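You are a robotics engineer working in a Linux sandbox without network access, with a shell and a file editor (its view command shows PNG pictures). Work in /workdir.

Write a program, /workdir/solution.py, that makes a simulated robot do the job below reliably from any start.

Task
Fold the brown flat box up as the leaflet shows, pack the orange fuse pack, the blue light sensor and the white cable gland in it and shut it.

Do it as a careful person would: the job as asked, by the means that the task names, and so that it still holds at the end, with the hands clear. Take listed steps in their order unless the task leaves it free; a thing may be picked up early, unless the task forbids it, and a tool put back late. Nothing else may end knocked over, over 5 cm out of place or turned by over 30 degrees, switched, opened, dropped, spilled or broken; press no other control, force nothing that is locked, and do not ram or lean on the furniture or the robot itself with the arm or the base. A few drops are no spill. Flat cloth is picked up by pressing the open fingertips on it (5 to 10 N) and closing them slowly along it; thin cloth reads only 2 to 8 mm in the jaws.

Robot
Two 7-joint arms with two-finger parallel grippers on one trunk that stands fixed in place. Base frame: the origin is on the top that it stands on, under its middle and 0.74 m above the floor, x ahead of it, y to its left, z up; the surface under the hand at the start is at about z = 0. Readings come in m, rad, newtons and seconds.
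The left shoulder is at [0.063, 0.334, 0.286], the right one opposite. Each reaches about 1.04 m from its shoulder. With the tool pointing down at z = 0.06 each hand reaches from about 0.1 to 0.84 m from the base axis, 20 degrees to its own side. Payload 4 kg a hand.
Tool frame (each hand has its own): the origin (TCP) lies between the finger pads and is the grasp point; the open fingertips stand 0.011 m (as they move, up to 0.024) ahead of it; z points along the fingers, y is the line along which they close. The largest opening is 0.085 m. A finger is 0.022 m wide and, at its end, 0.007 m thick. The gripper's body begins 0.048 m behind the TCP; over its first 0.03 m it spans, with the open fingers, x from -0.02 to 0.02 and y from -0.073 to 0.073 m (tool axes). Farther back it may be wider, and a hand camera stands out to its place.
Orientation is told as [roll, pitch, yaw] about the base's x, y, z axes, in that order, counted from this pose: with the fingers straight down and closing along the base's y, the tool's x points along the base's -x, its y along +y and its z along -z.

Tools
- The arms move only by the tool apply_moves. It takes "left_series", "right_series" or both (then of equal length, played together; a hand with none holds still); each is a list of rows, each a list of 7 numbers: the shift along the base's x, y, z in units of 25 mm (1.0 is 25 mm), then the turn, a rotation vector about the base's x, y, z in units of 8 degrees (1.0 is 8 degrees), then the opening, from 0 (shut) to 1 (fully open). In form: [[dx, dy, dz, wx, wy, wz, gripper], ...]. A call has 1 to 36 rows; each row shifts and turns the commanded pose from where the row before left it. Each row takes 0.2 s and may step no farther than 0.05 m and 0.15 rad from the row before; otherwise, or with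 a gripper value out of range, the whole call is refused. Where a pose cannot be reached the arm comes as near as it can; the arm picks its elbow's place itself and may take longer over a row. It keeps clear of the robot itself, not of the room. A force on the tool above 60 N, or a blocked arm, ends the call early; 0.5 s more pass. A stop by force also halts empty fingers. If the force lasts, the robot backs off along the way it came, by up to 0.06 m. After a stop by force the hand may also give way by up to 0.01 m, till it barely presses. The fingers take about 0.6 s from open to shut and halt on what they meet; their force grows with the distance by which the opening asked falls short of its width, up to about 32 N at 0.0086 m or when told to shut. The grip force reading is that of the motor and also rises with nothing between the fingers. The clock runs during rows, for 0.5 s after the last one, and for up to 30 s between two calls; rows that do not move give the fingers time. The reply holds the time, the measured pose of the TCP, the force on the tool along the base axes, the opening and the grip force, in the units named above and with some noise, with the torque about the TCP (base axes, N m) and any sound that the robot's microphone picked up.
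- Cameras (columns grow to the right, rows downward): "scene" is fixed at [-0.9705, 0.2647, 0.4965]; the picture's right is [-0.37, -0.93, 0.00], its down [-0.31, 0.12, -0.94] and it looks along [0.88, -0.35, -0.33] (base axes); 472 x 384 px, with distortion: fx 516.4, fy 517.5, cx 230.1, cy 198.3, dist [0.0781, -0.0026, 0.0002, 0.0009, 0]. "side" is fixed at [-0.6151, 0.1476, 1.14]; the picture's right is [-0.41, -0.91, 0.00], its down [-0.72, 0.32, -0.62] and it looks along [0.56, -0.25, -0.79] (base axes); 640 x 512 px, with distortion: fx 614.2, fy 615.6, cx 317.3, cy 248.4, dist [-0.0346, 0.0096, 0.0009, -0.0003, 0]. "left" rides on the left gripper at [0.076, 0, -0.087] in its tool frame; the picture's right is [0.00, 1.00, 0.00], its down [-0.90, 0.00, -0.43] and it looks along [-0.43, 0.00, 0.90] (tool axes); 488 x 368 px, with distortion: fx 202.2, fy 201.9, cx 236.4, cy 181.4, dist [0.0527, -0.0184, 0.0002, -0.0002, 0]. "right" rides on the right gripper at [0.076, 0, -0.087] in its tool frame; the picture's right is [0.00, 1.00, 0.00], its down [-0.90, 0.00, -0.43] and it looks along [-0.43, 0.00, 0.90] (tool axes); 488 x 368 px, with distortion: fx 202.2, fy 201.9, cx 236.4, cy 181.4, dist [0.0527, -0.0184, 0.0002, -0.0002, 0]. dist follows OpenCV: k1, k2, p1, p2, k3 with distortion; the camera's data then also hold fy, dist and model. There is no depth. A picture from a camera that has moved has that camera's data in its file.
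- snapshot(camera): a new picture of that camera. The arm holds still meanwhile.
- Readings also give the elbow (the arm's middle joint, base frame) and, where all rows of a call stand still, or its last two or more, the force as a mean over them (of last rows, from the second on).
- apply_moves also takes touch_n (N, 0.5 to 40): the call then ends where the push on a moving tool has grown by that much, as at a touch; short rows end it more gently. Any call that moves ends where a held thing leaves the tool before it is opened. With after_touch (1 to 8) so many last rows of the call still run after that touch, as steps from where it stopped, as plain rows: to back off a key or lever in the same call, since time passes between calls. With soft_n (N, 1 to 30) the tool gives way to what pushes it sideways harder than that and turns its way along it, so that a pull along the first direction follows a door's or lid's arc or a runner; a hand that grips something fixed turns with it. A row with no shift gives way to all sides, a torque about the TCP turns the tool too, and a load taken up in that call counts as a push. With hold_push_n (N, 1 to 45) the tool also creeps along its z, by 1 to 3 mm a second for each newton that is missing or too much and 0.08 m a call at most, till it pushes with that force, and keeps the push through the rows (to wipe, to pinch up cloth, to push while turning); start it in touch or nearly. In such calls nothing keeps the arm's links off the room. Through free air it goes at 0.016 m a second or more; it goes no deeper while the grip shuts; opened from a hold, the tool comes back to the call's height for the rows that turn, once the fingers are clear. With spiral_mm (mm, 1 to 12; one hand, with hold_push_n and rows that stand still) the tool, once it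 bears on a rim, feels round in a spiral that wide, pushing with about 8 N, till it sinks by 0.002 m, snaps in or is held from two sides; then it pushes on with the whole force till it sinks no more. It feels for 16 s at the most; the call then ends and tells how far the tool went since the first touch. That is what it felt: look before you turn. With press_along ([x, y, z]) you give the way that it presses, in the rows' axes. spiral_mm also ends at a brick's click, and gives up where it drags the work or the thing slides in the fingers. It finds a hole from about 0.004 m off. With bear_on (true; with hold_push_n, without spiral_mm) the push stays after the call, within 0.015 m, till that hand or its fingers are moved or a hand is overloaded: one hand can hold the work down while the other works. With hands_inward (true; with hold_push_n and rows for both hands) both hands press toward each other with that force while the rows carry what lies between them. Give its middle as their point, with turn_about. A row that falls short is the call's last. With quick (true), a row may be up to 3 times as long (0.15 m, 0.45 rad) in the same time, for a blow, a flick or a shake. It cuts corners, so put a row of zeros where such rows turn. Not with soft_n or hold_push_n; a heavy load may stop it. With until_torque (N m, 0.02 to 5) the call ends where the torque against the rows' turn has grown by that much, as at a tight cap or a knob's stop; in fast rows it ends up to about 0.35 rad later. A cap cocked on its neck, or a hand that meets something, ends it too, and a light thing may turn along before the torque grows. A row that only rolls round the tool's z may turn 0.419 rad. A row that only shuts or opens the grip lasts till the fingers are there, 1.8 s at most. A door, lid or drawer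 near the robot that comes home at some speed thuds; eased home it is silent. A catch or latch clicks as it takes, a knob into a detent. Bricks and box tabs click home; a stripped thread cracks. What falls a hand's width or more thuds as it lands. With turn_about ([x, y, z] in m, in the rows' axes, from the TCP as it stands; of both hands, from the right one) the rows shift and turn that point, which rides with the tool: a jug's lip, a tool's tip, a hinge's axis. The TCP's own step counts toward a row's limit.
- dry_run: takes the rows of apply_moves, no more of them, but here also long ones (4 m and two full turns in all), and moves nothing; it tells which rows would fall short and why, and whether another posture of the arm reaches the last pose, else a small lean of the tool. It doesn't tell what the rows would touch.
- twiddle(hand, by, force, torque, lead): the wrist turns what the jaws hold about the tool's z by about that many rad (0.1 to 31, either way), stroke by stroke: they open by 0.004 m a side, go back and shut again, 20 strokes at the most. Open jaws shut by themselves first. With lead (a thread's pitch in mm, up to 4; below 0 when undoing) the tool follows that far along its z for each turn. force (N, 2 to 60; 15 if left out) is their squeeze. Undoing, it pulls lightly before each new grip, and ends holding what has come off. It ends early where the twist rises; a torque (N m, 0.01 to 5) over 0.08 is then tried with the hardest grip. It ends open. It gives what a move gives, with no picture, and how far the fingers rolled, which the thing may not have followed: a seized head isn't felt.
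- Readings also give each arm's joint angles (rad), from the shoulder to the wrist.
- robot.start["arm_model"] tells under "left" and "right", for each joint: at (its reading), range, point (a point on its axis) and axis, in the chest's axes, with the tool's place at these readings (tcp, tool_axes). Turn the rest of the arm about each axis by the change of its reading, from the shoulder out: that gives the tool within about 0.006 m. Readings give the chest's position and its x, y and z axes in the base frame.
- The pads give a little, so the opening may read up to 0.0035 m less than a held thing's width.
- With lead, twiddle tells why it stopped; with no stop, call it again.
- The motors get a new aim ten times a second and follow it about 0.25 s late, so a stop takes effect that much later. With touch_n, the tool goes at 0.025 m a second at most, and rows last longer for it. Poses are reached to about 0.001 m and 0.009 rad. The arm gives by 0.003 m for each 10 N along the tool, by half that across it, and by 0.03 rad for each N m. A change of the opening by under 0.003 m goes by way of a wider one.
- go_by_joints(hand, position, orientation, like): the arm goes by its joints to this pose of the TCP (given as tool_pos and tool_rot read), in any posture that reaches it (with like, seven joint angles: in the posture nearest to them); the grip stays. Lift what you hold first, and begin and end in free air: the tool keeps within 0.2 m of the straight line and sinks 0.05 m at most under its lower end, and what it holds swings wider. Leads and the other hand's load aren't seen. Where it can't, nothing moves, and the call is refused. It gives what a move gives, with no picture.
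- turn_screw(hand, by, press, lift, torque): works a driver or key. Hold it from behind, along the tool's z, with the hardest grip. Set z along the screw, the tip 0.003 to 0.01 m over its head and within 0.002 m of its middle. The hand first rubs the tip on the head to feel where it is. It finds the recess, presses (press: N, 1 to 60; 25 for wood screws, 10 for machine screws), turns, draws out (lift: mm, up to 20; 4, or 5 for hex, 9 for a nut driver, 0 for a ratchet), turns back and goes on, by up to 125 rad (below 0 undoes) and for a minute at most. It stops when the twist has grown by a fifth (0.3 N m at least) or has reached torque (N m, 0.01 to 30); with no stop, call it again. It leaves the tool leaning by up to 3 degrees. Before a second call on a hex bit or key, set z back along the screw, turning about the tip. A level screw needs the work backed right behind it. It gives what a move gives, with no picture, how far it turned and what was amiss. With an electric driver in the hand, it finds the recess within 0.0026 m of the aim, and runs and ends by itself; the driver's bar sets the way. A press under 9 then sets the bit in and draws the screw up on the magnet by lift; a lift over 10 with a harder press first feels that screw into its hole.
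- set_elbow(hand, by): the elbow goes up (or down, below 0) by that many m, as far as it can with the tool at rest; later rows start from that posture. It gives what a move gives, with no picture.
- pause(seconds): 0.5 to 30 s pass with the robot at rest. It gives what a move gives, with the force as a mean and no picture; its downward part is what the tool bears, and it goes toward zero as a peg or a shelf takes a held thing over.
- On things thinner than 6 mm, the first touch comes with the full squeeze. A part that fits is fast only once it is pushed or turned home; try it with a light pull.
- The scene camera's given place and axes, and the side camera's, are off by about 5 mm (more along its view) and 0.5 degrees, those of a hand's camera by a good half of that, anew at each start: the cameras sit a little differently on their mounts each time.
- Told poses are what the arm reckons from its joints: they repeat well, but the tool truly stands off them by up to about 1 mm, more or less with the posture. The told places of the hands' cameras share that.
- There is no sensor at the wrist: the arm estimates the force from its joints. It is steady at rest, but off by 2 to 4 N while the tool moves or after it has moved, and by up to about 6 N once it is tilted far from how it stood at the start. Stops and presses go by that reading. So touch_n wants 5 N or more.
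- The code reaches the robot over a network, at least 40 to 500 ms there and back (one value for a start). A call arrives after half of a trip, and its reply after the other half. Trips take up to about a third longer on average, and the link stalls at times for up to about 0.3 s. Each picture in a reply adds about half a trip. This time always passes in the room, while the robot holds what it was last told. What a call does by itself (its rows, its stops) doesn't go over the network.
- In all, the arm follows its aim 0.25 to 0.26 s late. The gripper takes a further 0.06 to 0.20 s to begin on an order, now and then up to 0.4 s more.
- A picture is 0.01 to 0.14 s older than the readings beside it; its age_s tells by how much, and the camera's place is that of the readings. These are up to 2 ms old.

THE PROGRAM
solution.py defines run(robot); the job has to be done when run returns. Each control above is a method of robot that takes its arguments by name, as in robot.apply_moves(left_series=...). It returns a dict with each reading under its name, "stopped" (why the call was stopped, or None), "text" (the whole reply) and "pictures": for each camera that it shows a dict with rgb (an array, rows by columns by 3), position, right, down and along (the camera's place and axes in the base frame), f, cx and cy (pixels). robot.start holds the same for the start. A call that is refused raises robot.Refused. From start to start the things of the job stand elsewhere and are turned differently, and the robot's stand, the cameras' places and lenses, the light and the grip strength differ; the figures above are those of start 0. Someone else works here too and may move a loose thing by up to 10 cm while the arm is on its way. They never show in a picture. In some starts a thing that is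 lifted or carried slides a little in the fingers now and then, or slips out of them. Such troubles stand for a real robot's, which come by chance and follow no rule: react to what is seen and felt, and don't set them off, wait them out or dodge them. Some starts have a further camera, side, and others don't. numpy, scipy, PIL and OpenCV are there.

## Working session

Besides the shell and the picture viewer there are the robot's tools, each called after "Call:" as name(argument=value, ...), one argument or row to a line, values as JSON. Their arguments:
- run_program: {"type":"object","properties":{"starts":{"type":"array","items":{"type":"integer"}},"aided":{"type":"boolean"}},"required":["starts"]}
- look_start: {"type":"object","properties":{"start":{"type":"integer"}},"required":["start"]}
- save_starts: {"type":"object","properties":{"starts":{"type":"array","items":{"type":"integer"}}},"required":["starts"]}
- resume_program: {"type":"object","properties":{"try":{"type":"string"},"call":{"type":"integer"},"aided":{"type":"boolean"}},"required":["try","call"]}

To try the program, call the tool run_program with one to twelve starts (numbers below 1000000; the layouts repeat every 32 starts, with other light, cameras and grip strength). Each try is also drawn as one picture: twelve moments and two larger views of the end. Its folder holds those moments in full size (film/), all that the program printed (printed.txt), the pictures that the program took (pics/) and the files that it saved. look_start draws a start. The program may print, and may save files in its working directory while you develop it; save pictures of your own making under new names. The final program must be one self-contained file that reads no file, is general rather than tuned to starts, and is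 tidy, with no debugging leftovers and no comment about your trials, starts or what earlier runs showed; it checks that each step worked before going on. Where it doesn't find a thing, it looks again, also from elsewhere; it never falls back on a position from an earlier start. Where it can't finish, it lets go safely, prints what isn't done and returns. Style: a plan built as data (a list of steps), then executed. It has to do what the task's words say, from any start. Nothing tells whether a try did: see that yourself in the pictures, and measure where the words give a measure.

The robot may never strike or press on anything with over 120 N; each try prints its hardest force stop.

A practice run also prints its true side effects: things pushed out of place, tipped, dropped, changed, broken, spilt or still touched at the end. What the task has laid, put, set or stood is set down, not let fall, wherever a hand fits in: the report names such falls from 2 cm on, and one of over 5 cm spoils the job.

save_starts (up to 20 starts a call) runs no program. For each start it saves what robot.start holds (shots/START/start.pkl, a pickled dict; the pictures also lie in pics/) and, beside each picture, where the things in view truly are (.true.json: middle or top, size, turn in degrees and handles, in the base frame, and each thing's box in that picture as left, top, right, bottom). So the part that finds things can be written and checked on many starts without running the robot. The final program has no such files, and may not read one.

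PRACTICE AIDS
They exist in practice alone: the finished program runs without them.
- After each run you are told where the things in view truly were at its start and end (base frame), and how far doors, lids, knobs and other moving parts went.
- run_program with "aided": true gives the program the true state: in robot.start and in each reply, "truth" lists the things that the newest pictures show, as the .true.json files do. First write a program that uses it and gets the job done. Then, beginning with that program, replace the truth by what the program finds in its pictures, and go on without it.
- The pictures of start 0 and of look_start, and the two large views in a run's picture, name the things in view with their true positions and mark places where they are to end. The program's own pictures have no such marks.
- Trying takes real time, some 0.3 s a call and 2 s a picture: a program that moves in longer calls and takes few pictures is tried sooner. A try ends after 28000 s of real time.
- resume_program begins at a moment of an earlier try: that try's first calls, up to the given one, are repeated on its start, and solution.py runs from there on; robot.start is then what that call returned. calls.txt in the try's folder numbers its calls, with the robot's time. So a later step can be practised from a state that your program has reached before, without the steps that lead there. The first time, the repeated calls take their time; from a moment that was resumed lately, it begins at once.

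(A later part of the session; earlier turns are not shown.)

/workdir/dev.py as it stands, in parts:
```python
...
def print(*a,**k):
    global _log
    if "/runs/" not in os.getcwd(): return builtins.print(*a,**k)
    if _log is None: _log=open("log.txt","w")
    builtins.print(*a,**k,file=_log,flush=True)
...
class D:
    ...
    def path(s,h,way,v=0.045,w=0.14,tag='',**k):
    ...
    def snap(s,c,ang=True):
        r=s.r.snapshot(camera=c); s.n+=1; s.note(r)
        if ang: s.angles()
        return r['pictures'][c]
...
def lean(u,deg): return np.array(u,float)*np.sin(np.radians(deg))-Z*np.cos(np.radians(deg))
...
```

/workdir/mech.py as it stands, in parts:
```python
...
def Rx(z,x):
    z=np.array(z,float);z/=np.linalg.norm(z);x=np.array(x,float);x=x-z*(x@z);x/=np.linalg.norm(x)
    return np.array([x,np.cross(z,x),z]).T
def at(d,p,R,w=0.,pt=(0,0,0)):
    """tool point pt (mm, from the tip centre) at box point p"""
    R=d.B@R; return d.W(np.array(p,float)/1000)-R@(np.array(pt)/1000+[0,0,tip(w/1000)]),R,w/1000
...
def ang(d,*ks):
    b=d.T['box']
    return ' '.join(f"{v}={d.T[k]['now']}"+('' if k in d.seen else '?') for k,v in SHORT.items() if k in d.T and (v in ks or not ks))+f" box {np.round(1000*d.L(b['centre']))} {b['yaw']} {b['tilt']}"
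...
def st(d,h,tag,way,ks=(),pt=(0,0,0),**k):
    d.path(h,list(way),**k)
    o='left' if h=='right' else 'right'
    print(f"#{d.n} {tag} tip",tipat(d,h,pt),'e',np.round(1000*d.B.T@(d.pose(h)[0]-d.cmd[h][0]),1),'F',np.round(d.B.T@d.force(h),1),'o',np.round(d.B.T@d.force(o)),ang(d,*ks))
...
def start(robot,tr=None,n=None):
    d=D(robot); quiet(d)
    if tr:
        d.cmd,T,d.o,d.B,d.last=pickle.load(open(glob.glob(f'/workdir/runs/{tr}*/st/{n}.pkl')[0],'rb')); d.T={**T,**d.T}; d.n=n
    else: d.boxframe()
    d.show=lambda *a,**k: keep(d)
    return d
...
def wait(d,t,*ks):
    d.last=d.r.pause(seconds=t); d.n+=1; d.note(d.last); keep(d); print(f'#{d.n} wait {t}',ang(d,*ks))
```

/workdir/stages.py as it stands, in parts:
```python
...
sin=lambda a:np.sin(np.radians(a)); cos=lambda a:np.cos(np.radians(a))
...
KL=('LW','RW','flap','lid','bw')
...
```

```bash
cd /workdir; cat stages.py; cat kin.py vis.py
```

```text
from mech import *
sin=lambda a:np.sin(np.radians(a)); cos=lambda a:np.cos(np.radians(a))
def sides(d):
    R={'left':Rx(lean(-Y,25),-X),'right':Rx(lean(Y,15),-X)}
    pts={'left':(11,0,0),'right':(-11,0,0)}; sg={'left':1,'right':-1}
    low={'left':7*sin(25),'right':7*sin(15)}
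    P=lambda h,r,z: at(d,(sg[h]*(96.5+r),0,z+low[h]),R[h],0,pts[h])
    S=lambda tag,*rz,v=0.004: both(d,tag,{h:[P(h,*a) for a in rz] for h in R},('LS','RS'),pts,v=v)
    d.go('right',d.pose('right')[0]+[0.0,-0.2,0.05])
    for h in ('right','left'): enter(d,h,[P(h,58,8),P(h,-20,35)])
    S('down',(58,60),(58,6),v=0.04); d.snap('left',0)
    F0={h:d.force(h) for h in R}; dp=12
    S('low',(58,-2),(51.5-dp,-2),v=0.005)
    for i in range(3):
        F=np.mean([sg[h]*(d.B.T@(d.force(h)-F0[h]))[0] for h in R])
        if F>25: break
        dp=min(24,dp*27/max(F,8)); S('sq',(51.5-dp,-2))
    A=lambda th: (51.5*cos(th)-dp*cos(max(0,th-10)),51.5*sin(th)-2-11*sin(max(0,th-10)))
    S('lift',*[A(t) for t in range(5,40,5)],v=0.003)
    wait(d,2,'LS','RS')
    S('rel',(44,27),(60,30),v=0.01)
    S('again',(60,1),(44,1),v=0.008)
    B=lambda th: (51.5*cos(th)-6,1+51.5*(sin(th)-sin(15))-max(0,th-45)/45*9)
    for h in ('left','right'):
        T=lambda tag,*rz: both(d,tag,{g:[P(g,*a) if g==h else tuple(d.cmd[g]) for a in rz] for g in R},('LS','RS'),pts,v=0.005)
        T('45',B(25),B(35),B(45)); T('90',B(60),B(75),B(90)); T('135',(-16,28),(-26,22))
    wait(d,5,'LS','RS')
    S('rel',(0,35),(25,35),(25,90),v=0.02); d.snap('side',0); d.boxframe()
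def hold(d,h,p,u,F=16,tilt=30):
    u=np.array([*u,0.]);u/=np.linalg.norm(u)
    R=Rx(lean(-u,tilt),u)
    hw=[at(d,(*p,z),R) for z in (80,18,0)]
    enter(d,h,hw,0.05); d.path(h,hw[:2]); F0=d.force(h); d.path(h,hw[2:],v=0.005)
    press(d,h,(0,0,F),F0,n=3,tol=4)
def unhold(d,h):
    d.go(h,d.pose(h)[0]+[0,0,0.002],v=0.01); d.go(h,d.cmd[h][0]+[0,0,0.1])
def ear(d,h,sx,u,v,tilt,cam,out=6):
    R=rot(Y,sx*out)@Rx(lean(-v*Y,tilt),cam*X)
    key=('R' if sx>0 else 'L')+('B' if u>0 else 'F'); ks=(key,key[0]+'S')
    P=lambda ps,r=42,z=14: at(d,(sx*(97-r*sin(ps)),u*(78+r*cos(ps)),z),R)
    enter(d,h,[P(-45),P(120)])
    d.path(h,[P(-45,z=90)]); d.snap(h,0); d.path(h,[P(-45)])
    st(d,h,'45',[P(a) for a in (-20,0,25)],ks,v=0.008)
    st(d,h,'90',[P(a) for a in (45,70)],ks,v=0.008)
    st(d,h,'135',[P(a) for a in (90,105,120,130)],ks,v=0.008); wait(d,5,*ks)
    st(d,h,'rel',[P(100),P(70),P(45),P(45,z=90)],ks,v=0.02)
def ears(d):
    d.path('left',[at(d,(60,220,130),Rx(lean(-Y,30),-X))])
    hold(d,'right',(-10,-35),(0,-1)); ear(d,'left',1,1,1,25,-1)
def ears2(d):
    unhold(d,'right')
    d.path('right',[at(d,(-100,-200,120),Rx(lean(Y,30),-Y))])
    hold(d,'left',(30,35),(0.5,1),tilt=35)
    earlean(d,'right',-1,1); ear(d,'right',-1,-1,-1,15,-1); ear(d,'right',1,-1,-1,15,-1)
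    d.snap('side',0); d.snap('right',0); print(d.n,ang(d))

def two(d,A,B):
    """pose from the inner tip corners of the inner (A) and outer (B) finger in the y-z plane"""
    A=np.array([0,*A],float);B=np.array([0,*B],float);w=np.linalg.norm(A-B);y=(A-B)/w
    z=np.array([0,y[2],-y[1]])
    return at(d,(A+B)/2,Rx(z,-X),w)
def front1(d,h='right'):
    ks=('fw','wt','iw','LF','RF','LS','RS')
    R=Rx(-Z,-Y); pt=(-11,0,0)
    P=lambda y,z: at(d,(0,y,z),R,0,pt)
    enter(d,h,[P(-200,0),P(-70,80)])
    d.path(h,[P(-197,60),P(-197,6)]); d.snap(h,0)
    S=lambda tag,*yz,v=0.004: st(d,h,tag,[P(*a) for a in yz],ks,pt,v=v)
    S('low',(-197,-2),(-182,-2))
    def C(q,k=0.55,dr=0):
        a=np.cumsum([q,k*q,k*q*0.9]); L=np.array([51,6.8,48.6-dr])
        return -81.6-L@cos(a),L@sin(a)
    for q in (6,12,18,24):
        y,z=C(q); S(f'q{q}',(y+6*cos(2*q-10),z-2-3*sin(2*q)),v=0.003)
    wait(d,3,*ks); S('rel',(y-15,z),(-200,z),v=0.01)

def earlean(d,h,sx,u):
    R=rot(Y,sx*18)@Rx(lean(u*Y,27),-u*Y)
    key=('R' if sx>0 else 'L')+('B' if u>0 else 'F'); ks=(key,key[0]+'S')
    P=lambda ps,r=52,z=16: at(d,(sx*(97-r*sin(ps)),u*(78+r*cos(ps)),z),R)
    enter(d,h,[P(-35),P(120)])
    d.path(h,[P(-35,z=90)]); d.snap(h,0); d.path(h,[P(-35)])
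    st(d,h,'20',[P(a) for a in (-15,5)],ks,v=0.008)
    st(d,h,'45',[P(25,z=24)],ks,v=0.008)
    st(d,h,'90',[P(a,50,34) for a in (45,65)],ks,v=0.008)
    st(d,h,'135',[P(a,46,36) for a in (90,105,120)],ks,v=0.008); wait(d,5,*ks)
    st(d,h,'rel',[P(90,48,36),P(60,50,36),P(45,52,36),P(45,z=90)],ks,v=0.02)

def BT(d,y,z,tau,w,cam=-1):
    """outer finger's inner tip corner at (y,z), hand leaning outward by tau, opening w"""
    c=np.array([0,y+w/2*cos(tau),z+w/2*sin(tau)])
    return at(d,c,Rx(lean(Y,tau),cam*X),w)
def AB(d,A,B,cam=-1):
    e=np.subtract(A,B); return BT(d,*B,np.degrees(np.arctan2(e[1],e[0])),np.hypot(*e),cam)
KF=('fw','wt','iw','LF','RF','LS','RS')
def front2(d,h='right'):
    pt=(-11,0,0)
    P=lambda y,z,t=0: at(d,(0,y,z),Rx(lean(Y,t),-Y),0,pt)
    S=lambda tag,*yz,v=0.004: st(d,h,tag,[P(*a) for a in yz],KF,pt,v=v)
    S('more',(-152,68)); S('more',(-140,75)); S('more',(-128,78)); wait(d,4,*KF)
    S('rel',(-150,72),(-200,72),v=0.01); d.snap('side',0)
    S('tilt',(-200,30,45),(-190,17,45),v=0.02)
    S('in',(-145,17,45),v=0.008)
    C=lambda a,r: (-81.6-r*cos(a),1.5+r*sin(a),45)
    S('25',C(17,59),C(27,57)); S('45',C(36,55),C(47,52)); S('70',C(60,48),C(72,45)); S('92',C(82,43),C(92,42))
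    wait(d,5,*KF); d.snap('side',0)
    S('rel',C(70,45),(-160,45,45),(-190,90,35),v=0.01)
def front3(d,h='right',cam=-1):
    S=lambda tag,*w,v=0.006: st(d,h,tag,w,KF,v=v)
    T=lambda *a: BT(d,*a,cam)
    enter(d,h,[T(-170,36,35,35),T(-84,45,35,35),T(-83,17,0,10)],0.06)
    d.path(h,[T(-170,36,35,35)]); d.snap(h,0); d.snap('side',0)
    S('in',T(-140,37,35,35))
    S('in',T(-120,40,35,35))
    S('over',T(-100,43,35,35))
    S('over',T(-84,45,35,35)); d.snap('side',0); d.snap('left',0)
    A=lambda ph,r=35: (-74.8+r*sin(ph)-1.5*cos(ph),52.5+r*cos(ph)+1.5*sin(ph))
    S('90',AB(d,A(90),(-84,35),cam))
    S('112',AB(d,A(112),(-84,29),cam)); d.snap('side',0); d.snap('left',0)
    S('135',AB(d,A(135),(-84,22),cam))
    S('160',AB(d,A(160),(-84,18),cam))
    S('180',AB(d,A(180),(-83,17.5),cam))
    S('pinch',T(-80,17.5,0,3)); wait(d,2,*KF); d.snap('side',0); d.snap('left',0)
    S('rel',T(-92,17.5,0,28),T(-92,80,0,28),v=0.02); d.snap('side',0); d.snap('right',0)
def K(fw,ph,r,k=None):
    """outer face of the inner wall, r from its hinge"""
    a=np.array([fw,fw+min(90,ph*(0.6 if ph<120 else 0.6-0.1*(ph-120)/60)),fw+ph]); L=np.array([51,6.8,r])
    return -81.6-L@cos(a)-1.5*sin(a[2]),1.5+L@sin(a)-1.5*cos(a[2])
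def front2b(d,h='right'):
    pt=(-11,0,0)
    P=lambda y,z,t=0: at(d,(0,y,z),Rx(lean(Y,t),-Y),0,pt)
    S=lambda tag,*yz,v=0.004: st(d,h,tag,[P(*a) for a in yz],KF,pt,v=v)
    S('in',(*K(10,25,22),45),v=0.008)
    for a in ((25,28,45),(40,32,40),(55,37,32),(70,42,24),(82,46,17),(92,50,10)): S(str(a),(*K(*a[:2],22),a[2]))
    wait(d,5,*KF); d.snap('side',0)
    S('rel',(*K(70,40,24),10),(*K(45,20,28),10),(-190,110,10),v=0.01)
def front3b(d,h='right',cam=-1,r=38):
    S=lambda tag,*w,v=0.006: st(d,h,tag,w,KF,v=v)
    T=lambda *a: BT(d,*a,cam)
    O=lambda A,t=42,w=45: T(A[0]-(w+7)*cos(t),A[1]-(w+7)*sin(t),t,w)
    enter(d,h,[O((-150,80)),O(K(88,60,r)),T(-83,17,0,10)],0.06)
    d.path(h,[O((-150,80))]); d.snap(h,0); d.snap('side',0)
    for a in ((55,28),(75,40),(88,60)): S(str(a),O(K(*a,r)))
    d.snap('side',0); d.snap('left',0)
    for ph,zb in ((90,35),(112,29),(135,22),(150,19),(165,17),(180,15)):
        S(str(ph),AB(d,K(90,ph,r),(-84,zb),cam))
        if ph==112: d.snap('side',0); d.snap('left',0)
    S('pinch',T(-80,15,0,3)); wait(d,2,*KF); d.snap('side',0); d.snap('left',0)
    S('rel',T(-92,15,0,28),T(-92,80,0,28),v=0.02); d.snap('side',0); d.snap('right',0)
def front3c(d,h='right',cam=-1,r=35,f=84):
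    S=lambda tag,*w,v=0.006: st(d,h,tag,w,KF,v=v)
    T=lambda *a: BT(d,*a,cam)
    O=lambda A,t=42,w=45: T(A[0]-(w+7)*cos(t),A[1]-(w+7)*sin(t),t,w)
    Bf=lambda f,rb: (-81.6-rb*cos(f)-1.5,1.5+rb*sin(f))
    for a in ((55,28),(68,42),(78,62)): S(str(a),O(K(*a,r)))
    F0=d.force(h)
    for f_,ph,rb in ((f,80,42),(f,95,38),(f,110,33),(f+1,125,28),(f+2,140,23),(f+4,160,19),(90,180,17)):
        S(str(ph),AB(d,K(f_,ph,r),Bf(f_,rb),cam))
        if np.linalg.norm(d.force(h)-F0)>32: d.snap('side',0); return
    S('pinch',T(-80,17,0,3)); wait(d,2,*KF); d.snap('side',0); d.snap('left',0)
    S('rel',T(-92,17,0,28),T(-92,80,0,28),v=0.02); d.snap('side',0); d.snap('right',0)
def curl(d,h='right',r=33):
    pt=(-11,0,0)
    P=lambda y,z,t=0: at(d,(0,y,z),Rx(lean(Y,t),-Y),0,pt)
    S=lambda tag,*yz,v=0.004: st(d,h,tag,[P(*a) for a in yz],KF,pt,v=v)
    S('in',(*K(10,25,r),45),v=0.008)
    for a in ((25,45,35),(35,70,20),(38,100,5),(36,120,0),(32,138,0)): S(str(a),(*K(*a[:2],r),a[2]))
    wait(d,5,*KF); d.snap('side',0)
    S('rel',(*K(32,100,r),0),(*K(25,70,r+5),0),(-175,85,0),(-180,110,0),v=0.01)
def front4(d,h='right',cam=-1,r=40,f=86):
    S=lambda tag,*w,v=0.006: st(d,h,tag,w,KF,v=v)
    T=lambda *a: BT(d,*a,cam)
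    Bf=lambda f,rb: (-81.6-rb*cos(f)-1.5*sin(f),1.5+rb*sin(f)-1.5*cos(f))
    enter(d,h,[T(-170,6,35,85),T(-84,45,35,50),T(-83,17,0,10)],0.08)
    d.path(h,[T(-170,30,35,85)]); d.snap(h,0); d.snap('side',0)
    S('low',T(-160,7,35,85),T(-130,7,35,85))
    for a in (25,40,55,70,80,f): S(str(a),T(*Bf(a,44),35,85))
    d.snap('side',0); d.snap(h,0)
    F0=d.force(h)
    for f_,ph,rb in ((f,70,44),(f,85,42),(f,100,38),(f,112,33),(f,125,28),(f+1,140,23),(f+2,160,19),(90,180,17)):
        S(str(ph),AB(d,K(f_,ph,r),Bf(f_,rb),cam))
        if np.linalg.norm(d.force(h)-F0)>32: d.snap('side',0); return
    S('pinch',T(-80,17,0,3)); wait(d,2,*KF); d.snap('side',0); d.snap('left',0)
    S('rel',T(-92,17,0,28),T(-92,80,0,28),v=0.02); d.snap('side',0); d.snap('right',0)
def roll(d,h='right',cam=-1,r=40,f=88,give=4):
    S=lambda tag,*w,v=0.006: st(d,h,tag,w,KF,v=v)
    T=lambda *a: BT(d,*a,cam)
    Bf=lambda f,rb: (-81.6-rb*cos(f)-1.5*sin(f)+give,1.5+rb*sin(f)-1.5*cos(f))
    F0=d.force(h)
    for f_,ph,rb in ((f,66,44),(f,80,42),(f,92,39),(f,105,35),(f,118,31),(f,130,27),(f,145,22),(f,160,19),(90,175,17)):
        S(str(ph),AB(d,K(f_,ph,r),Bf(f_,rb),cam))
        if np.linalg.norm(d.force(h)-F0)>40: d.snap('side',0); return
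    S('pinch',T(-78,16,0,0)); wait(d,2,*KF); print(d.last['right_gripper_width']); d.snap('side',0)
    S('rel',T(-92,16,0,28),T(-92,80,0,28),v=0.02); d.snap('side',0); d.snap('right',0)
def roll2(d,h='right',cam=-1,r=42,f=90,give=4):
    def S(tag,*w,v=0.006): st(d,h,tag,w,KF,v=v); print('      w',d.last[h+'_gripper_width'],d.last[h+'_grip_force'],d.last[h+'_joint angles'][3])
    T=lambda *a: BT(d,*a,cam)
    F0=d.force(h)
    for ph,zb in ((62,46),(80,42),(95,38),(110,32),(125,24),(140,16)):
        S(str(ph),AB(d,K(f,ph,r),(-83+give,zb),cam))
        if np.linalg.norm(d.force(h)-F0)>40: d.snap('side',0); return
    S('down',T(-81,7,0,36))
    for w in (28,20,12,0): S(f'pinch{w}',T(-81+(2 if w==0 else 0),7,0,w))
    wait(d,2,*KF); d.snap('side',0)
    S('rel',T(-92,7,0,28));S('up',T(-92,80,0,28),v=0.02); d.snap('side',0); d.snap('right',0)
def wings(d,y=200,top=135,hold=5):
    R={'left':Rx(lean(-Y,20),-X),'right':Rx(lean(Y,25),-X)}
    pts={'left':(11,0,0),'right':(-11,0,0)}; sg={'left':1,'right':-1}
    low={'left':7*sin(20),'right':7*sin(25)}; L=43.8; ks=('LW','RW','lid','bw')
    P=lambda h,r,z: at(d,(sg[h]*(92.2+r),y,z+low[h]),R[h],0,pts[h])
    S=lambda tag,*rz,v=0.004: both(d,tag,{h:[P(h,*a) for a in rz] for h in R},ks,pts,v=v)
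    for h in ('right','left'): enter(d,h,[P(h,L+7,8),P(h,-20,35)])
    S('down',(L+7,60),(L+7,6),v=0.04); d.snap('left',0); d.snap('side',0)
    F0={h:d.force(h) for h in R}; dp=10
    S('low',(L+7,-2),(L-dp,-2),v=0.005)
    for i in range(3):
        F=np.mean([sg[h]*(d.B.T@(d.force(h)-F0[h]))[0] for h in R])
        if F>23: break
        dp=min(24,dp*25/max(F,8)); S('sq',(L-dp,-2))
    A=lambda th: (L*cos(th)-dp*cos(max(0,th-10)),L*sin(th)-2-11*sin(max(0,th-10)))
    S('lift',*[A(t) for t in range(5,25,5)],v=0.003)
    S('lift',*[A(t) for t in range(25,45,5)],v=0.003)
    wait(d,2,*ks)
    S('rel',(L-8,27),(L+9,30),v=0.01)
    S('again',(L+9,1),(L-6,1),v=0.008)
    B=lambda th: (L*cos(th)-6,1+L*(sin(th)-sin(15))-max(0,th-45)/45*8)
    for h in ('left','right'):
        T=lambda tag,*rz: both(d,tag,{g:[P(g,*a) if g==h else tuple(d.cmd[g]) for a in rz] for g in R},ks,pts,v=0.005)
        T('45',B(25),B(35),B(45)); T('90',B(60),B(75),B(90)); T('120',(-14,23)); T('135',(-22,18)); T('150',(-28,13))
    wait(d,hold,*ks)
    S('rel',(0,30),(25,30),(25,90),v=0.02); d.snap('side',0); d.boxframe()
KL=('LW','RW','flap','lid','bw')
def wings2(d,y=215,top=140,hold=5):
    R={'left':Rx(lean(-Y,20),-X),'right':Rx(lean(Y,25),-X)}
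    pts={'left':(11,0,0),'right':(-11,0,0)}; sg={'left':1,'right':-1}
    low={'left':7*sin(20),'right':7*sin(25)}; L=43.8; ks=KL
    P=lambda h,r,z: at(d,(sg[h]*(92.2+r),y,z+low[h]),R[h],0,pts[h])
    S=lambda tag,*rz,v=0.004: both(d,tag,{h:[P(h,*a) for a in rz] for h in R},ks,pts,v=v)
    S('again',(L+9,1),(L-6,1),v=0.008)
    B=lambda th: (L*cos(th)-6,1+L*(sin(th)-sin(15))-max(0,th-45)/45*8)
    C=lambda th,r=30: (r*cos(th)-3,r*sin(th)+1)
    for h in ('left','right'):
        T=lambda tag,*rz,v=0.005: both(d,tag,{g:[P(g,*a) if g==h else tuple(d.cmd[g]) for a in rz] for g in R},ks,pts,v=v)
        T('45',B(25),B(35),B(45)); T('90',B(60),B(75),B(90)); T('top',C(115),C(top)); wait(d,hold,*ks)
        T('rel',C(115),C(90),(14,28),v=0.01)
        if h=='left': T('stop',(14,2),(-3,2),v=0.01)
    S('rel',(25,30),(25,90),v=0.02); d.snap('side',0); d.boxframe()
def flap(d,top=165):
    L=43.8; ks=KL; h='left'
    R=Rx(lean(-X,10),-X)@rot(Z,0)
    G=lambda z,w: at(d,(0,-78,z),Rx(-Z,-X),w)
    d.path('right',[at(d,(-110,60,120),Rx(lean(Y,15),-X)),G(100,35),G(25,35)]); d.path('right',[G(24,0)]); d.path('right',[G(20,0)])
    R=Rx(-Z,Y); pt=(-11,0,0)
    P=lambda r,z: at(d,(0,285.2+r,z),R,0,pt)
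    enter(d,h,[P(L+7,8),P(-30,20)],0.12)
    S=lambda tag,*rz,v=0.004: st(d,h,tag,[P(*a) for a in rz],ks,pt,v=v)
    S('down',(L+7,60),(L+7,6),v=0.04); d.snap('left',0); d.snap('side',0)
    F0=d.force(h); dp=12
    S('low',(L+7,-2),(L-dp,-2),v=0.005)
    for i in range(3):
        F=(d.B.T@(d.force(h)-F0))[1]
        if F>21: break
        dp=min(34,dp*24/max(F,8)); S('sq',(L-dp,-2))
    A=lambda th: (L*cos(th)-dp*cos(max(0,th-10)),L*sin(th)-2-11*sin(max(0,th-10)))
    S('lift',*[A(t) for t in range(5,25,5)],v=0.003)
    S('lift',*[A(t) for t in range(25,45,5)],v=0.003)
    wait(d,2,*ks)
    S('rel',(L-8,27),(L+9,30),v=0.01)
    S('again',(L+9,1),(L-8,1),v=0.008)
    B=lambda th: (L*cos(th)-8,1+L*(sin(th)-sin(15))-max(0,th-45)/45*8)
    C=lambda th,r=30: (r*cos(th)-3,r*sin(th)+1)
    S('45',B(25),B(35),B(45)); S('90',B(60),B(75),B(90)); S('140',C(115),C(140)); S('top',(-36,12),(-38,7)); wait(d,5,*ks)
    S('rel',C(140),C(115),C(90),(14,28),v=0.01); d.snap('side',0); d.snap('left',0)
import numpy as np
UP,FORE,HAND=0.4208,0.3144,0.3095
SH={'left':np.array([0.06,0.33,0.2858]),'right':np.array([0.06,-0.33,0.2858])}
SG={'left':np.array([-1,1,1,1,1,1,1.]),'right':np.array([1,1,-1,1,-1,1,-1.])}
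LO=np.array([-3.054,-2.199,-3.054,0.035,-3.054,-2.042,-3.054]);HI=np.array([3.054,2.199,3.054,2.5307,3.054,2.042,3.054])
FL=np.diag([-1.,-1,1])
def Rz(a):
    c,s=np.cos(a),np.sin(a);R=np.zeros(np.shape(a)+(3,3));R[...,0,0]=c;R[...,1,1]=c;R[...,0,1]=-s;R[...,1,0]=s;R[...,2,2]=1;return R
def Ry(a):
    c,s=np.cos(a),np.sin(a);R=np.zeros(np.shape(a)+(3,3));R[...,0,0]=c;R[...,2,2]=c;R[...,0,2]=s;R[...,2,0]=-s;R[...,1,1]=1;return R
def wrap(a): return (a+np.pi)%(2*np.pi)-np.pi
def fk(h,q):
    t=np.asarray(q)*SG[h]
    A=Rz(t[...,0])@Ry(t[...,1]);B=A@Rz(t[...,2])@Ry(t[...,3]);C=B@Rz(t[...,4])@Ry(t[...,5])@Rz(t[...,6])@FL
    E=SH[h]+UP*A[...,2];W=E+FORE*B[...,2]
    return E,W,W+HAND*C[...,2],C
def ik(h,p,R,psi,s2=1,s6=1):
    """psi: 0 = elbow up. broadcasts"""
    W=p-HAND*R[...,2]-SH[h];d=np.linalg.norm(W,axis=-1,keepdims=True);n=W/d
    dc=np.clip(d,0.11,UP+FORE-1e-6)
    a=(UP**2-FORE**2+dc**2)/(2*dc);r=np.sqrt(np.maximum(UP**2-a*a,0))
    v=np.array([0,0,1.])-n*n[...,2:];v/=np.linalg.norm(v,axis=-1,keepdims=True)+1e-12;w=np.cross(n,v)
    psi=np.asarray(psi)[...,None]
    u=(a*n+r*(np.cos(psi)*v+np.sin(psi)*w))/UP;f=(dc*n-UP*u)/FORE
    t2=s2*np.arccos(np.clip(u[...,2],-1,1));t1=np.arctan2(s2*u[...,1],s2*u[...,0])
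    A=Rz(t1)@Ry(t2);fl=np.einsum('...ji,...j->...i',A,f)
    t3=np.arctan2(fl[...,1],fl[...,0]);t4=np.arccos(np.clip(fl[...,2],-1,1))
    L=np.swapaxes(A@Rz(t3)@Ry(t4),-1,-2)@R@FL
    t6=s6*np.arccos(np.clip(L[...,2,2],-1,1));t5=np.arctan2(s6*L[...,1,2],s6*L[...,0,2]);t7=np.arctan2(s6*L[...,2,1],-s6*L[...,2,0])
    return np.stack([t1,t2,t3,t4,t5,t6,t7],-1)*SG[h]
def margin(q): return np.minimum(q-LO,HI-q).min(-1)
def best(h,way,cur=None):
    p=np.array([w[0] for w in way]);R=np.array([w[1] for w in way]);out=[]
    for s2 in(1,-1):
      for s6 in(1,-1):
        for psi in np.radians(np.arange(-70,71,10)):
            q=np.unwrap(ik(h,p,R,psi,s2,s6),axis=0)
            m=margin(q).min()
            out.append((min(m,0.4)-0.15*abs(psi)-(0 if cur is None else 0.02*np.abs(q[0]-cur).sum()),m,np.degrees(psi),q[0]))
    return max(out,key=lambda o:o[0])
if __name__=='__main__':
    import pickle
    d=pickle.load(open('shots/3/start.pkl','rb'))
    for h in SH:
        q=np.array(d[h+'_joint angles']);E,W,p,R=fk(h,q);print(p,d[h+'_tool_pos'],E,d[h+'_elbow'],R.round(3))
        for s2 in(1,-1):
          for s6 in (1,-1):
            qq=ik(h,p,R,0.2,s2,s6);print(qq.round(2),np.abs(fk(h,qq)[2]-p).max(),np.abs(fk(h,qq)[3]-R).max())
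import numpy as np, cv2, pickle, json
from dev import *
def project(c,P):
    Q=(P-c['position'])@np.array([c['right'],c['down'],c['along']]).T
    z=np.maximum(Q[...,2],1e-6); x=Q[...,0]/z; y=Q[...,1]/z
    k1,k2,p1,p2,k3=c['dist']; r2=np.minimum(x*x+y*y,3); k=1+k1*r2+k2*r2*r2+k3*r2**3
    return np.stack([c['f']*(x*k+2*p1*x*y+p2*(r2+2*x*x))+c['cx'],c['fy']*(y*k+p1*(r2+2*y*y)+2*p2*x*y)+c['cy']],-1)
def rect(c,o,B,xr,yr,z,res):
    xs=np.arange(xr[0],xr[1],res); ys=np.arange(yr[1],yr[0],-res)
    G=np.stack([*np.meshgrid(xs,ys),np.full((len(ys),len(xs)),z)],-1)@B.T+o
    uv=project(c,G).astype(np.float32)
    return cv2.remap(c['rgb'][...,::-1].copy(),uv[...,0],uv[...,1],cv2.INTER_CUBIC)
def grid(im,xr,yr,res,step=0.02):
    im=im.copy()
    for x in np.arange(np.ceil(xr[0]/step)*step,xr[1],step):
        for y in np.arange(np.ceil(yr[0]/step)*step,yr[1],step):
            cv2.drawMarker(im,(int(round((x-xr[0])/res)),int(round((yr[1]-y)/res))),(255,0,0),0,5)
        cv2.putText(im,f'{x*1000:.0f}',(int((x-xr[0])/res)-10,12),0,0.4,(0,255,255))
    for y in np.arange(np.ceil(yr[0]/step)*step,yr[1],step): cv2.putText(im,f'{y*1000:.0f}',(0,int((yr[1]-y)/res)+4),0,0.4,(0,255,255))
    return im
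```

```bash
cd /workdir; ls runs/036_start14 runs/036_start14/pics | tail -40; cat sheet; cat lay.py; python3 lay.py
```

```text
runs/036_start14:
calls.txt
film
film.png
log.txt
pics
printed.txt
solution.py
st

runs/036_start14/pics:
216_side.json
216_side.png
223_left.json
223_left.png
224_side.json
224_side.png
240_side.json
240_side.png
241_left.json
241_left.png
#!/usr/bin/env python3
import sys,glob,cv2,numpy as np
# sheet [cols] [scale] [pattern] [run]
cols=int(sys.argv[1]); sc=float(sys.argv[2]); pat=sys.argv[3] if len(sys.argv)>3 else '*'
d=sys.argv[4] if len(sys.argv)>4 else sorted(glob.glob('/workdir/runs/*'))[-1]
if not d.startswith('/'): d=glob.glob(f'/workdir/runs/{d}*')[0]
fs=sorted(f for p in pat.split(',') for f in glob.glob(f'{d}/pics/{p}.png') if '/000_' not in f or p.startswith('000'))
ims=[]
for f in fs:
    im=cv2.imread(f); im=cv2.resize(im,(int(488*sc),int(368*sc)),interpolation=cv2.INTER_CUBIC)
    cv2.putText(im,f.split('/')[-1][:-4],(4,16),0,0.55,(0,255,255),1); ims.append(im)
while len(ims)%cols: ims.append(np.zeros_like(ims[0]))
cv2.imwrite('/workdir/pics/s.png',np.vstack([np.hstack(ims[i:i+cols]) for i in range(0,len(ims),cols)])); print(d,len(fs))
import json,glob,pickle,numpy as np
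def truth(s):
    T={}
    for f in glob.glob(f'/workdir/shots/{s}/pics/*.true.json'):
        for t in json.load(open(f))['things']: T[t['name']]=t
    return T
if __name__=='__main__':
  for s in range(32):
    T=truth(s); o=f'{s:2d}'
    for n in ('brown flat box','leaflet','orange fuse pack','blue light sensor','white cable gland'):
        t=T.get(n)
        if t is None: o+=' |      --       '; continue
        x,y=t['centre'][:2]; o+=f" | {(x-y)/2**.5*100:3.0f} {(x+y)/2**.5*100:3.0f} {t['yaw']:5.0f}"
    print(o)
 0 |  20   1    80 |  21  34   -47 |  64  -1  -142 |  51 -13   -65 |  55  -5   -54
 1 |  44 -13    42 |  52  31   -40 |  72 -15   144 |  66  -6  -157 |  78   5   -26
 2 |  47  -5    41 |  33  26   -38 |  81 -20   135 |  83   7    -9 |  68   5    10
 3 |  43   3    70 |  33  31   -32 |  54 -20   -79 |  74 -12  -159 |  70  -2   -52
 4 |  49  -8    79 |  40  29   -62 |  76 -18   160 |  67   8    75 |  73  -6     7
 5 | -10  12     8 |   1  45   -89 |  17   8  -150 |  11  -9  -140 |  19  -5   -98
 6 |  46  -7    56 |  53  27   -55 |  86  -2  -125 |  76 -13    73 |  74  -0   -26
 7 |  44 -10    59 |  41  22   -50 |  84   9  -178 |  90 -17   -86 |  77   3   -37
 8 |  22   1  -178 |      --        |  -7  18   -92 |   6  23    72 |      --       
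 9 |  34  -3    44 |  30  26   -54 |  62 -19  -123 |  67 -10   -99 |  56   0   -42
10 |  47  -7    72 |  29  22   -39 |  74  -8   -48 |  73  10   -65 |  63   8    -9
11 |  44 -10    28 |  28  24   -25 |  81 -18   169 |  71 -12    55 |  62   8    -6
12 |  48  -5    25 |  41  30   -39 |  75 -12    34 |  62  13   -62 |  74   8   -38
13 |  28  -1    44 |  14  26   -38 |  58 -12    84 |  54 -20   -26 |  58   2   -33
14 |  51  -5    43 |  44  28   -39 |  80  -2   122 |  77 -11   -83 |  71  12   -51
15 |  45  -5    57 |  39  28   -35 |  76  14    48 |  74 -16  -105 |  72  -8   -66
16 |  56  -5    69 |  44  26   -36 |  83   6    68 |  73  15     5 |  74  -9   -41
17 |  45  -6    64 |  46  31   -45 |  82   8  -157 |  74  -4   136 |  65   9    -5
18 |  47  -7    70 |  44  31   -43 |  83 -11   132 |  67   3    19 |  75   8    -1
19 |  38  -2    43 |  22  28   -26 |  65 -11   100 |  62  13   116 |  67   4   -22
20 |  48  -7    18 |  42  29   -59 |  78  -6  -147 |  83   3   -38 |  69  -0   -65
21 |  14  12  -177 |      --        |   1  36   -97 |  -2  46   -70 |  -2  25   142
22 |  28   2  -179 |      --        |   8  20   -15 |  -0  35  -128 |  -3  24   135
23 |  50  -5    59 |  32  24   -47 |  79 -13    29 |  64 -19    59 |  71   7   -48
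24 |  45  -5    24 |  49  29   -56 |  73  -7    10 |  85  -4    23 |  78   0   -41
25 |  54   1    49 |  53  28   -44 |  65 -19    94 |  83 -15  -156 |  78   7   -40
26 |  45  -8    24 |  48  33   -49 |  85   7  -156 |  86  -9    29 |  70  10   -15
27 |  55  -3    51 |  42  25   -49 |  82 -16  -172 |  63 -21  -140 |  75   3   -61
28 |  46 -11    59 |  36  25   -35 |  68  13   -12 |  70 -21   126 |  75  -1   -19
29 |  45  -5    59 |  29  31   -35 |  56  21    20 |  69 -19   114 |  72  -0   -25
30 |  44 -12    50 |  20  24   -51 |  55  13  -124 |  73  -3   174 |  64   0   -37
31 |  29   9   171 |      --        |   5  15    93 |  10  26   137 |  -0  10    66
```

View /workdir/start0/pics/000_side.png

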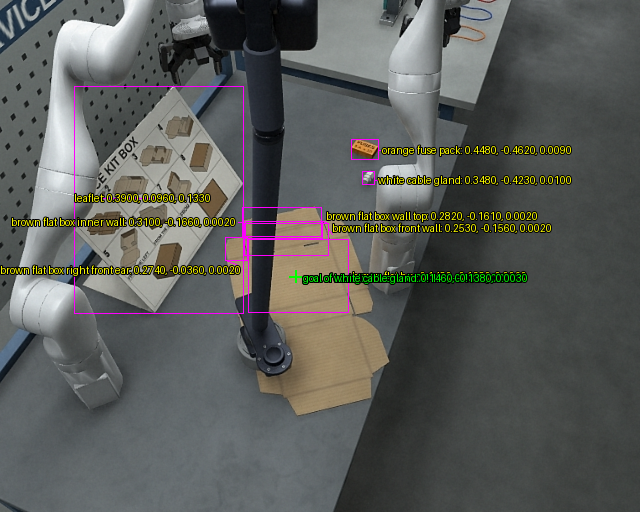

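```bash
cd /workdir; cat runs/036_start14/printed.txt | head -30; grep -v '^    q' runs/036_start14/log.txt | tail -40; ./sheet 2 1.3 '240_side,241_left' 036
```

```text
#158 again l [135.2 214.1   3.9] e[ 5. -1.  1.] F[7. 0. 2.] r [-131.6  215.9    3.9] e[-2.  1. -0.] F[-6. -1.  2.] bw=-0.0 lid=0.0 flap=0.1 LW=16.4 RW=18.7 box [ 4. -0.  2.] 46.0 0
#159 45 l [123.6 214.6  22.1] e[ 6. -0. -1.] F[8. 1. 1.] r [-131.9  215.8    4.1] e[-2.  1.  0.] F[-6. -0.  2.] bw=-0.0 lid=0.0 flap=0.1 LW=16.6 RW=47.3 box [ 4. -0.  2.] 46.0 0
#160 90 l [ 90.5 214.1  29.5] e[ 4. -1.  2.] F[ 7. -0.  3.] r [-131.4  215.9    4.1] e[-1.  1.  0.] F[-5. -2.  4.] bw=-0.0 lid=0.0 flap=0.1 LW=16.7 RW=100.6 box [5. 1. 2.] 46.0 0
#161 top l [ 70.1 214.1  23.8] e[ 4. -1.  1.] F[ 5. -0.  3.] r [-131.4  215.7    4. ] e[-1.  1.  0.] F[-4. -2.  3.] bw=-0.0 lid=0.0 flap=0.1 LW=16.7 RW=140.7 box [ 6. -0.  2.] 46.0 0
#162 wait 5 bw=-0.0 lid=0.0 flap=0.1 LW=16.7 RW=141.8 box [ 6. -0.  2.] 46.0 0
#163 rel l [106.  215.1  30.4] e[-0.  0.  0.] F[0. 0. 1.] r [-130.4  215.3    3.7] e[-0.  0. -0.] F[ 1. -1.  1.] bw=-0.0 lid=-0.0 flap=0.1 LW=16.6 RW=82.6 box [ 7. -0.  2.] 46.0 0
#164 stop l [ 94.9 214.7   3.7] e[ 6. -0. -1.] F[8. 2. 1.] r [-131.9  215.4    3.8] e[-2.  0. -0.] F[-4. -1.  1.] bw=-0.0 lid=-0.0 flap=0.1 LW=16.9 RW=94.0 box [5. 1. 2.] 46.0 0
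#165 45 l [ 95.7 214.4   3.9] e[ 6. -1. -0.] F[9. 1. 1.] r [-119.6  215.3   23.9] e[-2.  0.  0.] F[-7. -3.  0.] bw=-0.0 lid=0.0 flap=0.1 LW=47.6 RW=94.4 box [ 6. -0.  2.] 46.0 0
#166 90 l [ 93.2 214.9   3.8] e[ 4. -0. -0.] F[7. 1. 0.] r [-88.2 215.8  29.2] e[-2.  1.  1.] F[-4. -2.  2.] bw=-0.0 lid=0.0 flap=0.1 LW=101.8 RW=93.7 box [ 4. -0.  2.] 46.0 0
#167 top l [ 93.2 214.9   3.8] e[ 4. -0. -0.] F[7. 1. 0.] r [-68.5 215.   23.8] e[-2. -0.  1.] F[-4. -2.  3.] bw=-0.2 lid=0.1 flap=0.1 LW=140.2 RW=93.5 box [ 5. -1.  2.] 46.0 0
#168 wait 5 bw=-0.2 lid=0.1 flap=0.1 LW=141.1 RW=93.5 box [ 5. -1.  2.] 47.0 0
#169 rel l [ 88.7 214.5   5.1] e[-0. -1.  1.] F[3. 0. 0.] r [-106.5  215.    30.8] e[-0. -0. -0.] F[ 0. -1.  1.] bw=-0.0 lid=0.0 flap=0.1 LW=83.4 RW=88.6 box [ 1. -1.  2.] 47.0 0
#170 rel l [116.7 215.   92.8] e[-0. -0.  0.] F[ 1. -0. -0.] r [-117.8  215.3   93.7] e[-1.  0.  1.] F[-0. -2.  1.] bw=-0.0 lid=0.0 flap=0.1 LW=82.1 RW=82.5 box [ 1. -1.  2.] 47.0 0
   enter left margin 0.46 psi 0.0 [ 1.37  0.75 -0.    1.25  0.    1.14  2.52]
#176 down tip [  0.  336.4   5.7] e [-0.   0.4 -0.3] F [0.2 0.4 1.7] o [-0. -3.  7.] bw=-0.0? lid=0.0 flap=0.1 LW=82.1 RW=82.4 box [ 1. -1.  2.] 47.0 0
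#179 low tip [ -1.6 323.4  -0.5] e [-1.6  6.2  1.7] F [ 1.2 13.5  9.8] o [ 1. -6.  9.] bw=-0.0? lid=0.0 flap=0.0 LW=82.1 RW=82.4 box [ 1. -4.  2.] 47.0 0
#180 sq tip [ -2.5 318.4  -0.5] e [-2.5 10.9  1.8] F [ 1.1 20.8 12.4] o [ -2. -15.   4.] bw=-0.0? lid=-0.0 flap=-0.0 LW=82.1 RW=82.4 box [ 0. -9.  2.] 47.0 0
#181 sq tip [ -3.  316.8  -0.5] e [-3.  13.2  1.8] F [ 1.2 22.6 11.8] o [  1. -18.   6.] bw=-0.0? lid=-0.0 flap=-0.0 LW=82.1 RW=82.4 box [  0. -11.   2.] 47.0 0
#182 lift tip [ -2.3 314.2   5. ] e [-2.3 12.8 -5.7] F [ 0.5 19.1  1.7] o [ -1. -19.   4.] bw=-0.0? lid=1.4 flap=0.7 LW=82.1 RW=82.4 box [  0. -13.   2.] 47.0 1
#183 lift tip [ -2.4 311.9  15.2] e [-2.5 14.8 -5.1] F [-0.5 23.2  1.4] o [ -2. -20.   5.] bw=-0.0? lid=3.9 flap=3.1 LW=82.1 RW=82.4 box [  0. -15.   3.] 47.0 1
#184 wait 2 bw=-0.0? lid=3.9 flap=3.2 LW=82.1 RW=82.4 box [  0. -15.   3.] 47.0 1
#185 rel tip [  0.4 336.9  30.5] e [ 0.4 -1.   0.5] F [0.9 1.7 0.9] o [-2. -3.  9.] bw=-0.0? lid=-0.0 flap=1.1 LW=82.1 RW=82.4 box [ 1. -1.  2.] 47.0 0
#186 again tip [ -0.9 324.3   0.7] e [-0.9  3.1 -0.2] F [0.5 7.1 1.7] o [-0. -5.  8.] bw=-0.0? lid=0.0 flap=-0.0 LW=82.1 RW=82.4 box [ 1. -4.  2.] 47.0 0
#187 45 tip [ -1.8 317.9  17.2] e [-1.8  9.2 -3.2] F [-0.2 15.4  1.2] o [ -1. -15.   4.] bw=-0.0? lid=3.8 flap=1.1 LW=82.1 RW=82.4 box [ 0. -9.  2.] 47.0 0
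#188 90 tip [ -4.5 271.   42.7] e [-4.2 -5.7 17. ] F [-0.6  0.2 20.3] o [  0. -10.   5.] bw=-0.0? lid=-0.1 flap=100.6 LW=82.1 RW=82.4 box [-0. -6.  2.] 47.0 0
#189 140 tip [ -0.1 259.7  21.1] e [-0.2  0.5  0.8] F [0.6 2.7 3.4] o [-1. -1.  9.] bw=-0.0 lid=0.0 flap=142.9 LW=82.1 RW=82.4 box [ 1. -1.  2.] 47.0 0
#190 top tip [ -0.4 246.8   7.9] e [-0.3 -0.4  0.9] F [-0.7  1.9  3.7] o [-1. -2.  9.] bw=-0.0 lid=0.0 flap=171.8 LW=82.1 RW=82.4 box [ 1. -1.  2.] 47.0 0
#191 wait 5 bw=-0.0 lid=0.0 flap=172.0 LW=82.0 RW=82.4 box [ 1. -1.  2.] 47.0 0
#192 rel tip [ -0.4 298.7  28.4] e [-0.4 -0.4  0.4] F [0.3 0.7 1.7] o [ 1. -1.  9.] bw=-0.0? lid=0.0 flap=101.2 LW=82.0 RW=82.4 box [ 1. -1.  2.] 47.0 0
/workdir/runs/036_start14 2
```

View /workdir/pics/s.png

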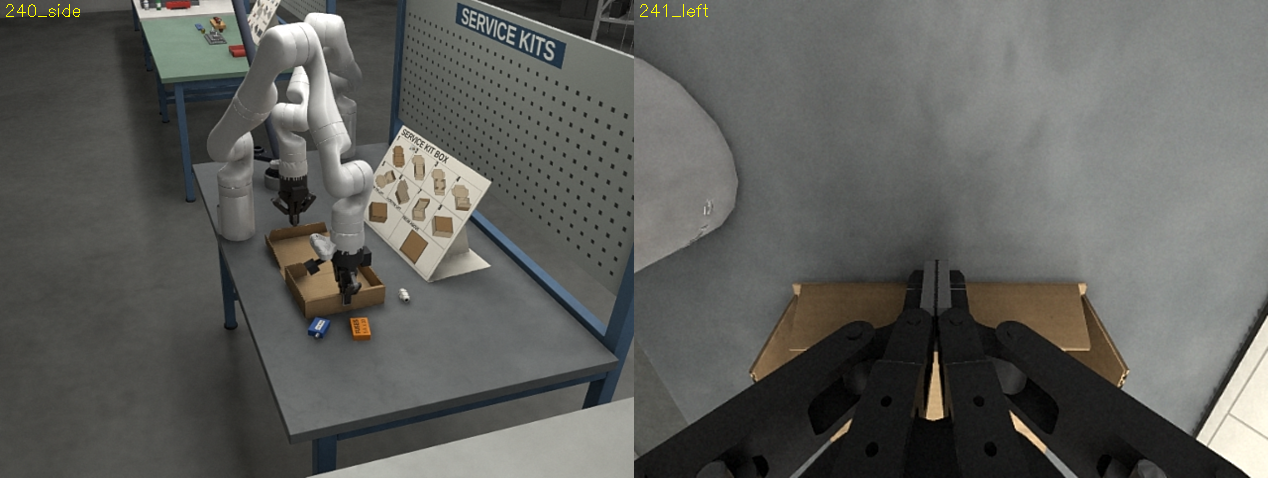

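```bash
cd /workdir; cat >> stages.py <<'E'
def CH(b,l,r=153,off=1.5):
    """outer face of the lid, r from its hinge"""
    return 81.6+51*cos(b)+r*cos(b+l)+off*sin(b+l),1.5+51*sin(b)+r*sin(b+l)-off*cos(b+l)
def raise1(d,h='left'):
    ks=KL+('LB','RB'); pt=(-11,0,0)
    P=lambda y,z,t=0: at(d,(0,y,z),Rx(lean(-Y,t),Y),0,pt)
    S=lambda tag,*yz,v=0.006: st(d,h,tag,[P(*a) for a in yz],ks,pt,v=v)
    S('low',(295,-2),(276,-2))
    E=lambda a: (CH(a,a)[0]-11,CH(a,a)[1]-5)
    S('5',E(2),E(5)); S('10',E(8),E(11)); S('18',E(15),E(19))
    d.snap('side',0)
    S('under',(*CH(25,20,125),25),(*CH(30,25,90),35),v=0.01)
    S('50',(*CH(50,15,50),35),v=0.01); S('70',(*CH(70,8,20),35),v=0.01); S('90',(*CH(85,3,-3),35),(*CH(96,0,-5),35),v=0.01)
    wait(d,5,*ks); d.snap('side',0)
    S('rel',(*CH(60,0,0),35),(*CH(40,0,10),35),v=0.01); d.snap('side',0); print(ang(d))
E
cat > solution.py <<'E'
import sys; sys.path.insert(0,'/workdir')
from stages import *
def run(robot):
    d=start(robot,'036',192); raise1(d)
E
```

```text
(no output)
```

Call:
resume_program(
  try="036_start14",
  call=192,
  aided=true,
)

```text
start 14: the program ran to its end; ended at 388 s after 13 calls; force stops 0; side effects: kit box front is still touched; kit box inner is still touched; kit box lid is still touched; picture: runs/037_start14/film.png
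truly, at the start (base frame, m): brown flat box middle [0.325, -0.393, 0.002], turned 43.0 degrees; orange fuse pack middle [0.55, -0.58, 0.009], turned 122.0 degrees; brown flat box inside top [0.323, -0.392, 0.003], turned 43.0 degrees; blue light sensor middle [0.468, -0.624, 0.009], turned -83.0 degrees; white cable gland middle [0.588, -0.413, 0.01], turned -51.0 degrees; leaflet middle [0.51, -0.116, 0.133], turned -39.0 degrees; brown flat box front wall middle [0.397, -0.472, 0.002], turned to -0.0 degrees (shut 90.0, open 0.0); brown flat box wall top middle [0.417, -0.493, 0.002], turned to -0.0 degrees (shut 90.0, open 0.0); brown flat box inner wall middle [0.436, -0.514, 0.002], turned to -0.0 degrees (shut 90.0, open 0.0); brown flat box right front ear middle [0.487, -0.39, 0.002], turned to -0.0 degrees (shut 90.0, open 0.0); brown flat box right side middle [0.414, -0.31, 0.002], turned to 0.0 degrees (shut 90.0, open 0.0); brown flat box left front ear middle [0.308, -0.555, 0.002], turned to -0.0 degrees (shut 90.0, open 0.0); brown flat box right back ear middle [0.342, -0.232, 0.002], turned to 0.0 degrees (shut 90.0, open 0.0); brown flat box right lid wing middle [0.262, -0.161, 0.002], turned to 0.0 degrees (shut 90.0, open 0.0); brown flat box left side middle [0.235, -0.476, 0.002], turned to 0.0 degrees (shut 90.0, open 0.0); brown flat box back wall middle [0.252, -0.315, 0.002], turned to -0.0 degrees (shut 90.0, open 0.0)
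truly, at the end (base frame, m): brown flat box middle [0.428, -0.469, 0.002], turned 47.0 degrees; orange fuse pack middle [0.55, -0.58, 0.009], turned 122.0 degrees; brown flat box inside top [0.427, -0.468, 0.003], turned 47.0 degrees; blue light sensor middle [0.469, -0.625, 0.009], turned -83.0 degrees; white cable gland middle [0.588, -0.413, 0.01], turned -51.0 degrees; brown flat box wall top middle [0.485, -0.523, 0.052], turned to 92.0 degrees (shut 90.0, open 0.0); brown flat box front wall middle [0.488, -0.525, 0.027], turned to 89.9 degrees (shut 90.0, open 0.0); brown flat box inner wall middle [0.483, -0.521, 0.027], turned to 88.5 degrees (shut 90.0, open 0.0); brown flat box lid middle [0.336, -0.383, 0.078], turned to 94.0 degrees (shut 90.0, open 0.0); brown flat box back wall middle [0.35, -0.396, 0.002], turned to 0.5 degrees (shut 90.0, open 0.0); brown flat box left front ear middle [0.44, -0.572, 0.027], turned to 89.6 degrees (shut 90.0, open 0.0); brown flat box left back ear middle [0.321, -0.463, 0.027], turned to 81.7 degrees (shut 90.0, open 0.0); brown flat box right back ear middle [0.415, -0.364, 0.027], turned to 83.8 degrees (shut 90.0, open 0.0); brown flat box lid flap middle [0.355, -0.401, 0.149], turned to 101.1 degrees (shut 90.0, open 0.0); brown flat box left lid wing middle [0.278, -0.469, 0.08], turned to 59.1 degrees (shut 90.0, open 0.0); brown flat box right lid wing middle [0.418, -0.32, 0.08], turned to 59.2 degrees (shut 90.0, open 0.0)
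truly, parts that move: brown flat box front wall turns from 90 (shut) to 0 (open) degrees: -0 at the start, -0 to 90.5 on the way, 89.9 at the end; brown flat box wall top turns from 90 (shut) to 0 (open) degrees: -0 at the start, -0 to 92.4 on the way, 92 at the end; brown flat box inner wall turns from 90 (shut) to 0 (open) degrees: -0 at the start, -0 to 88.5 on the way, 88.5 at the end; brown flat box right front ear turns from 90 (shut) to 0 (open) degrees: -0 at the start, -0 to -0 on the way, -0 at the end; brown flat box right side turns from 90 (shut) to 0 (open) degrees: 0 at the start, 0 to 89.7 on the way, 89.7 at the end; brown flat box left front ear turns from 90 (shut) to 0 (open) degrees: -0 at the start, -0 to 89.6 on the way, 89.6 at the end; brown flat box right back ear turns from 90 (shut) to 0 (open) degrees: 0 at the start, 0 to 83.8 on the way, 83.8 at the end; brown flat box right lid wing turns from 90 (shut) to 0 (open) degrees: 0 at the start, 0 to 141.8 on the way, 59.2 at the end
```

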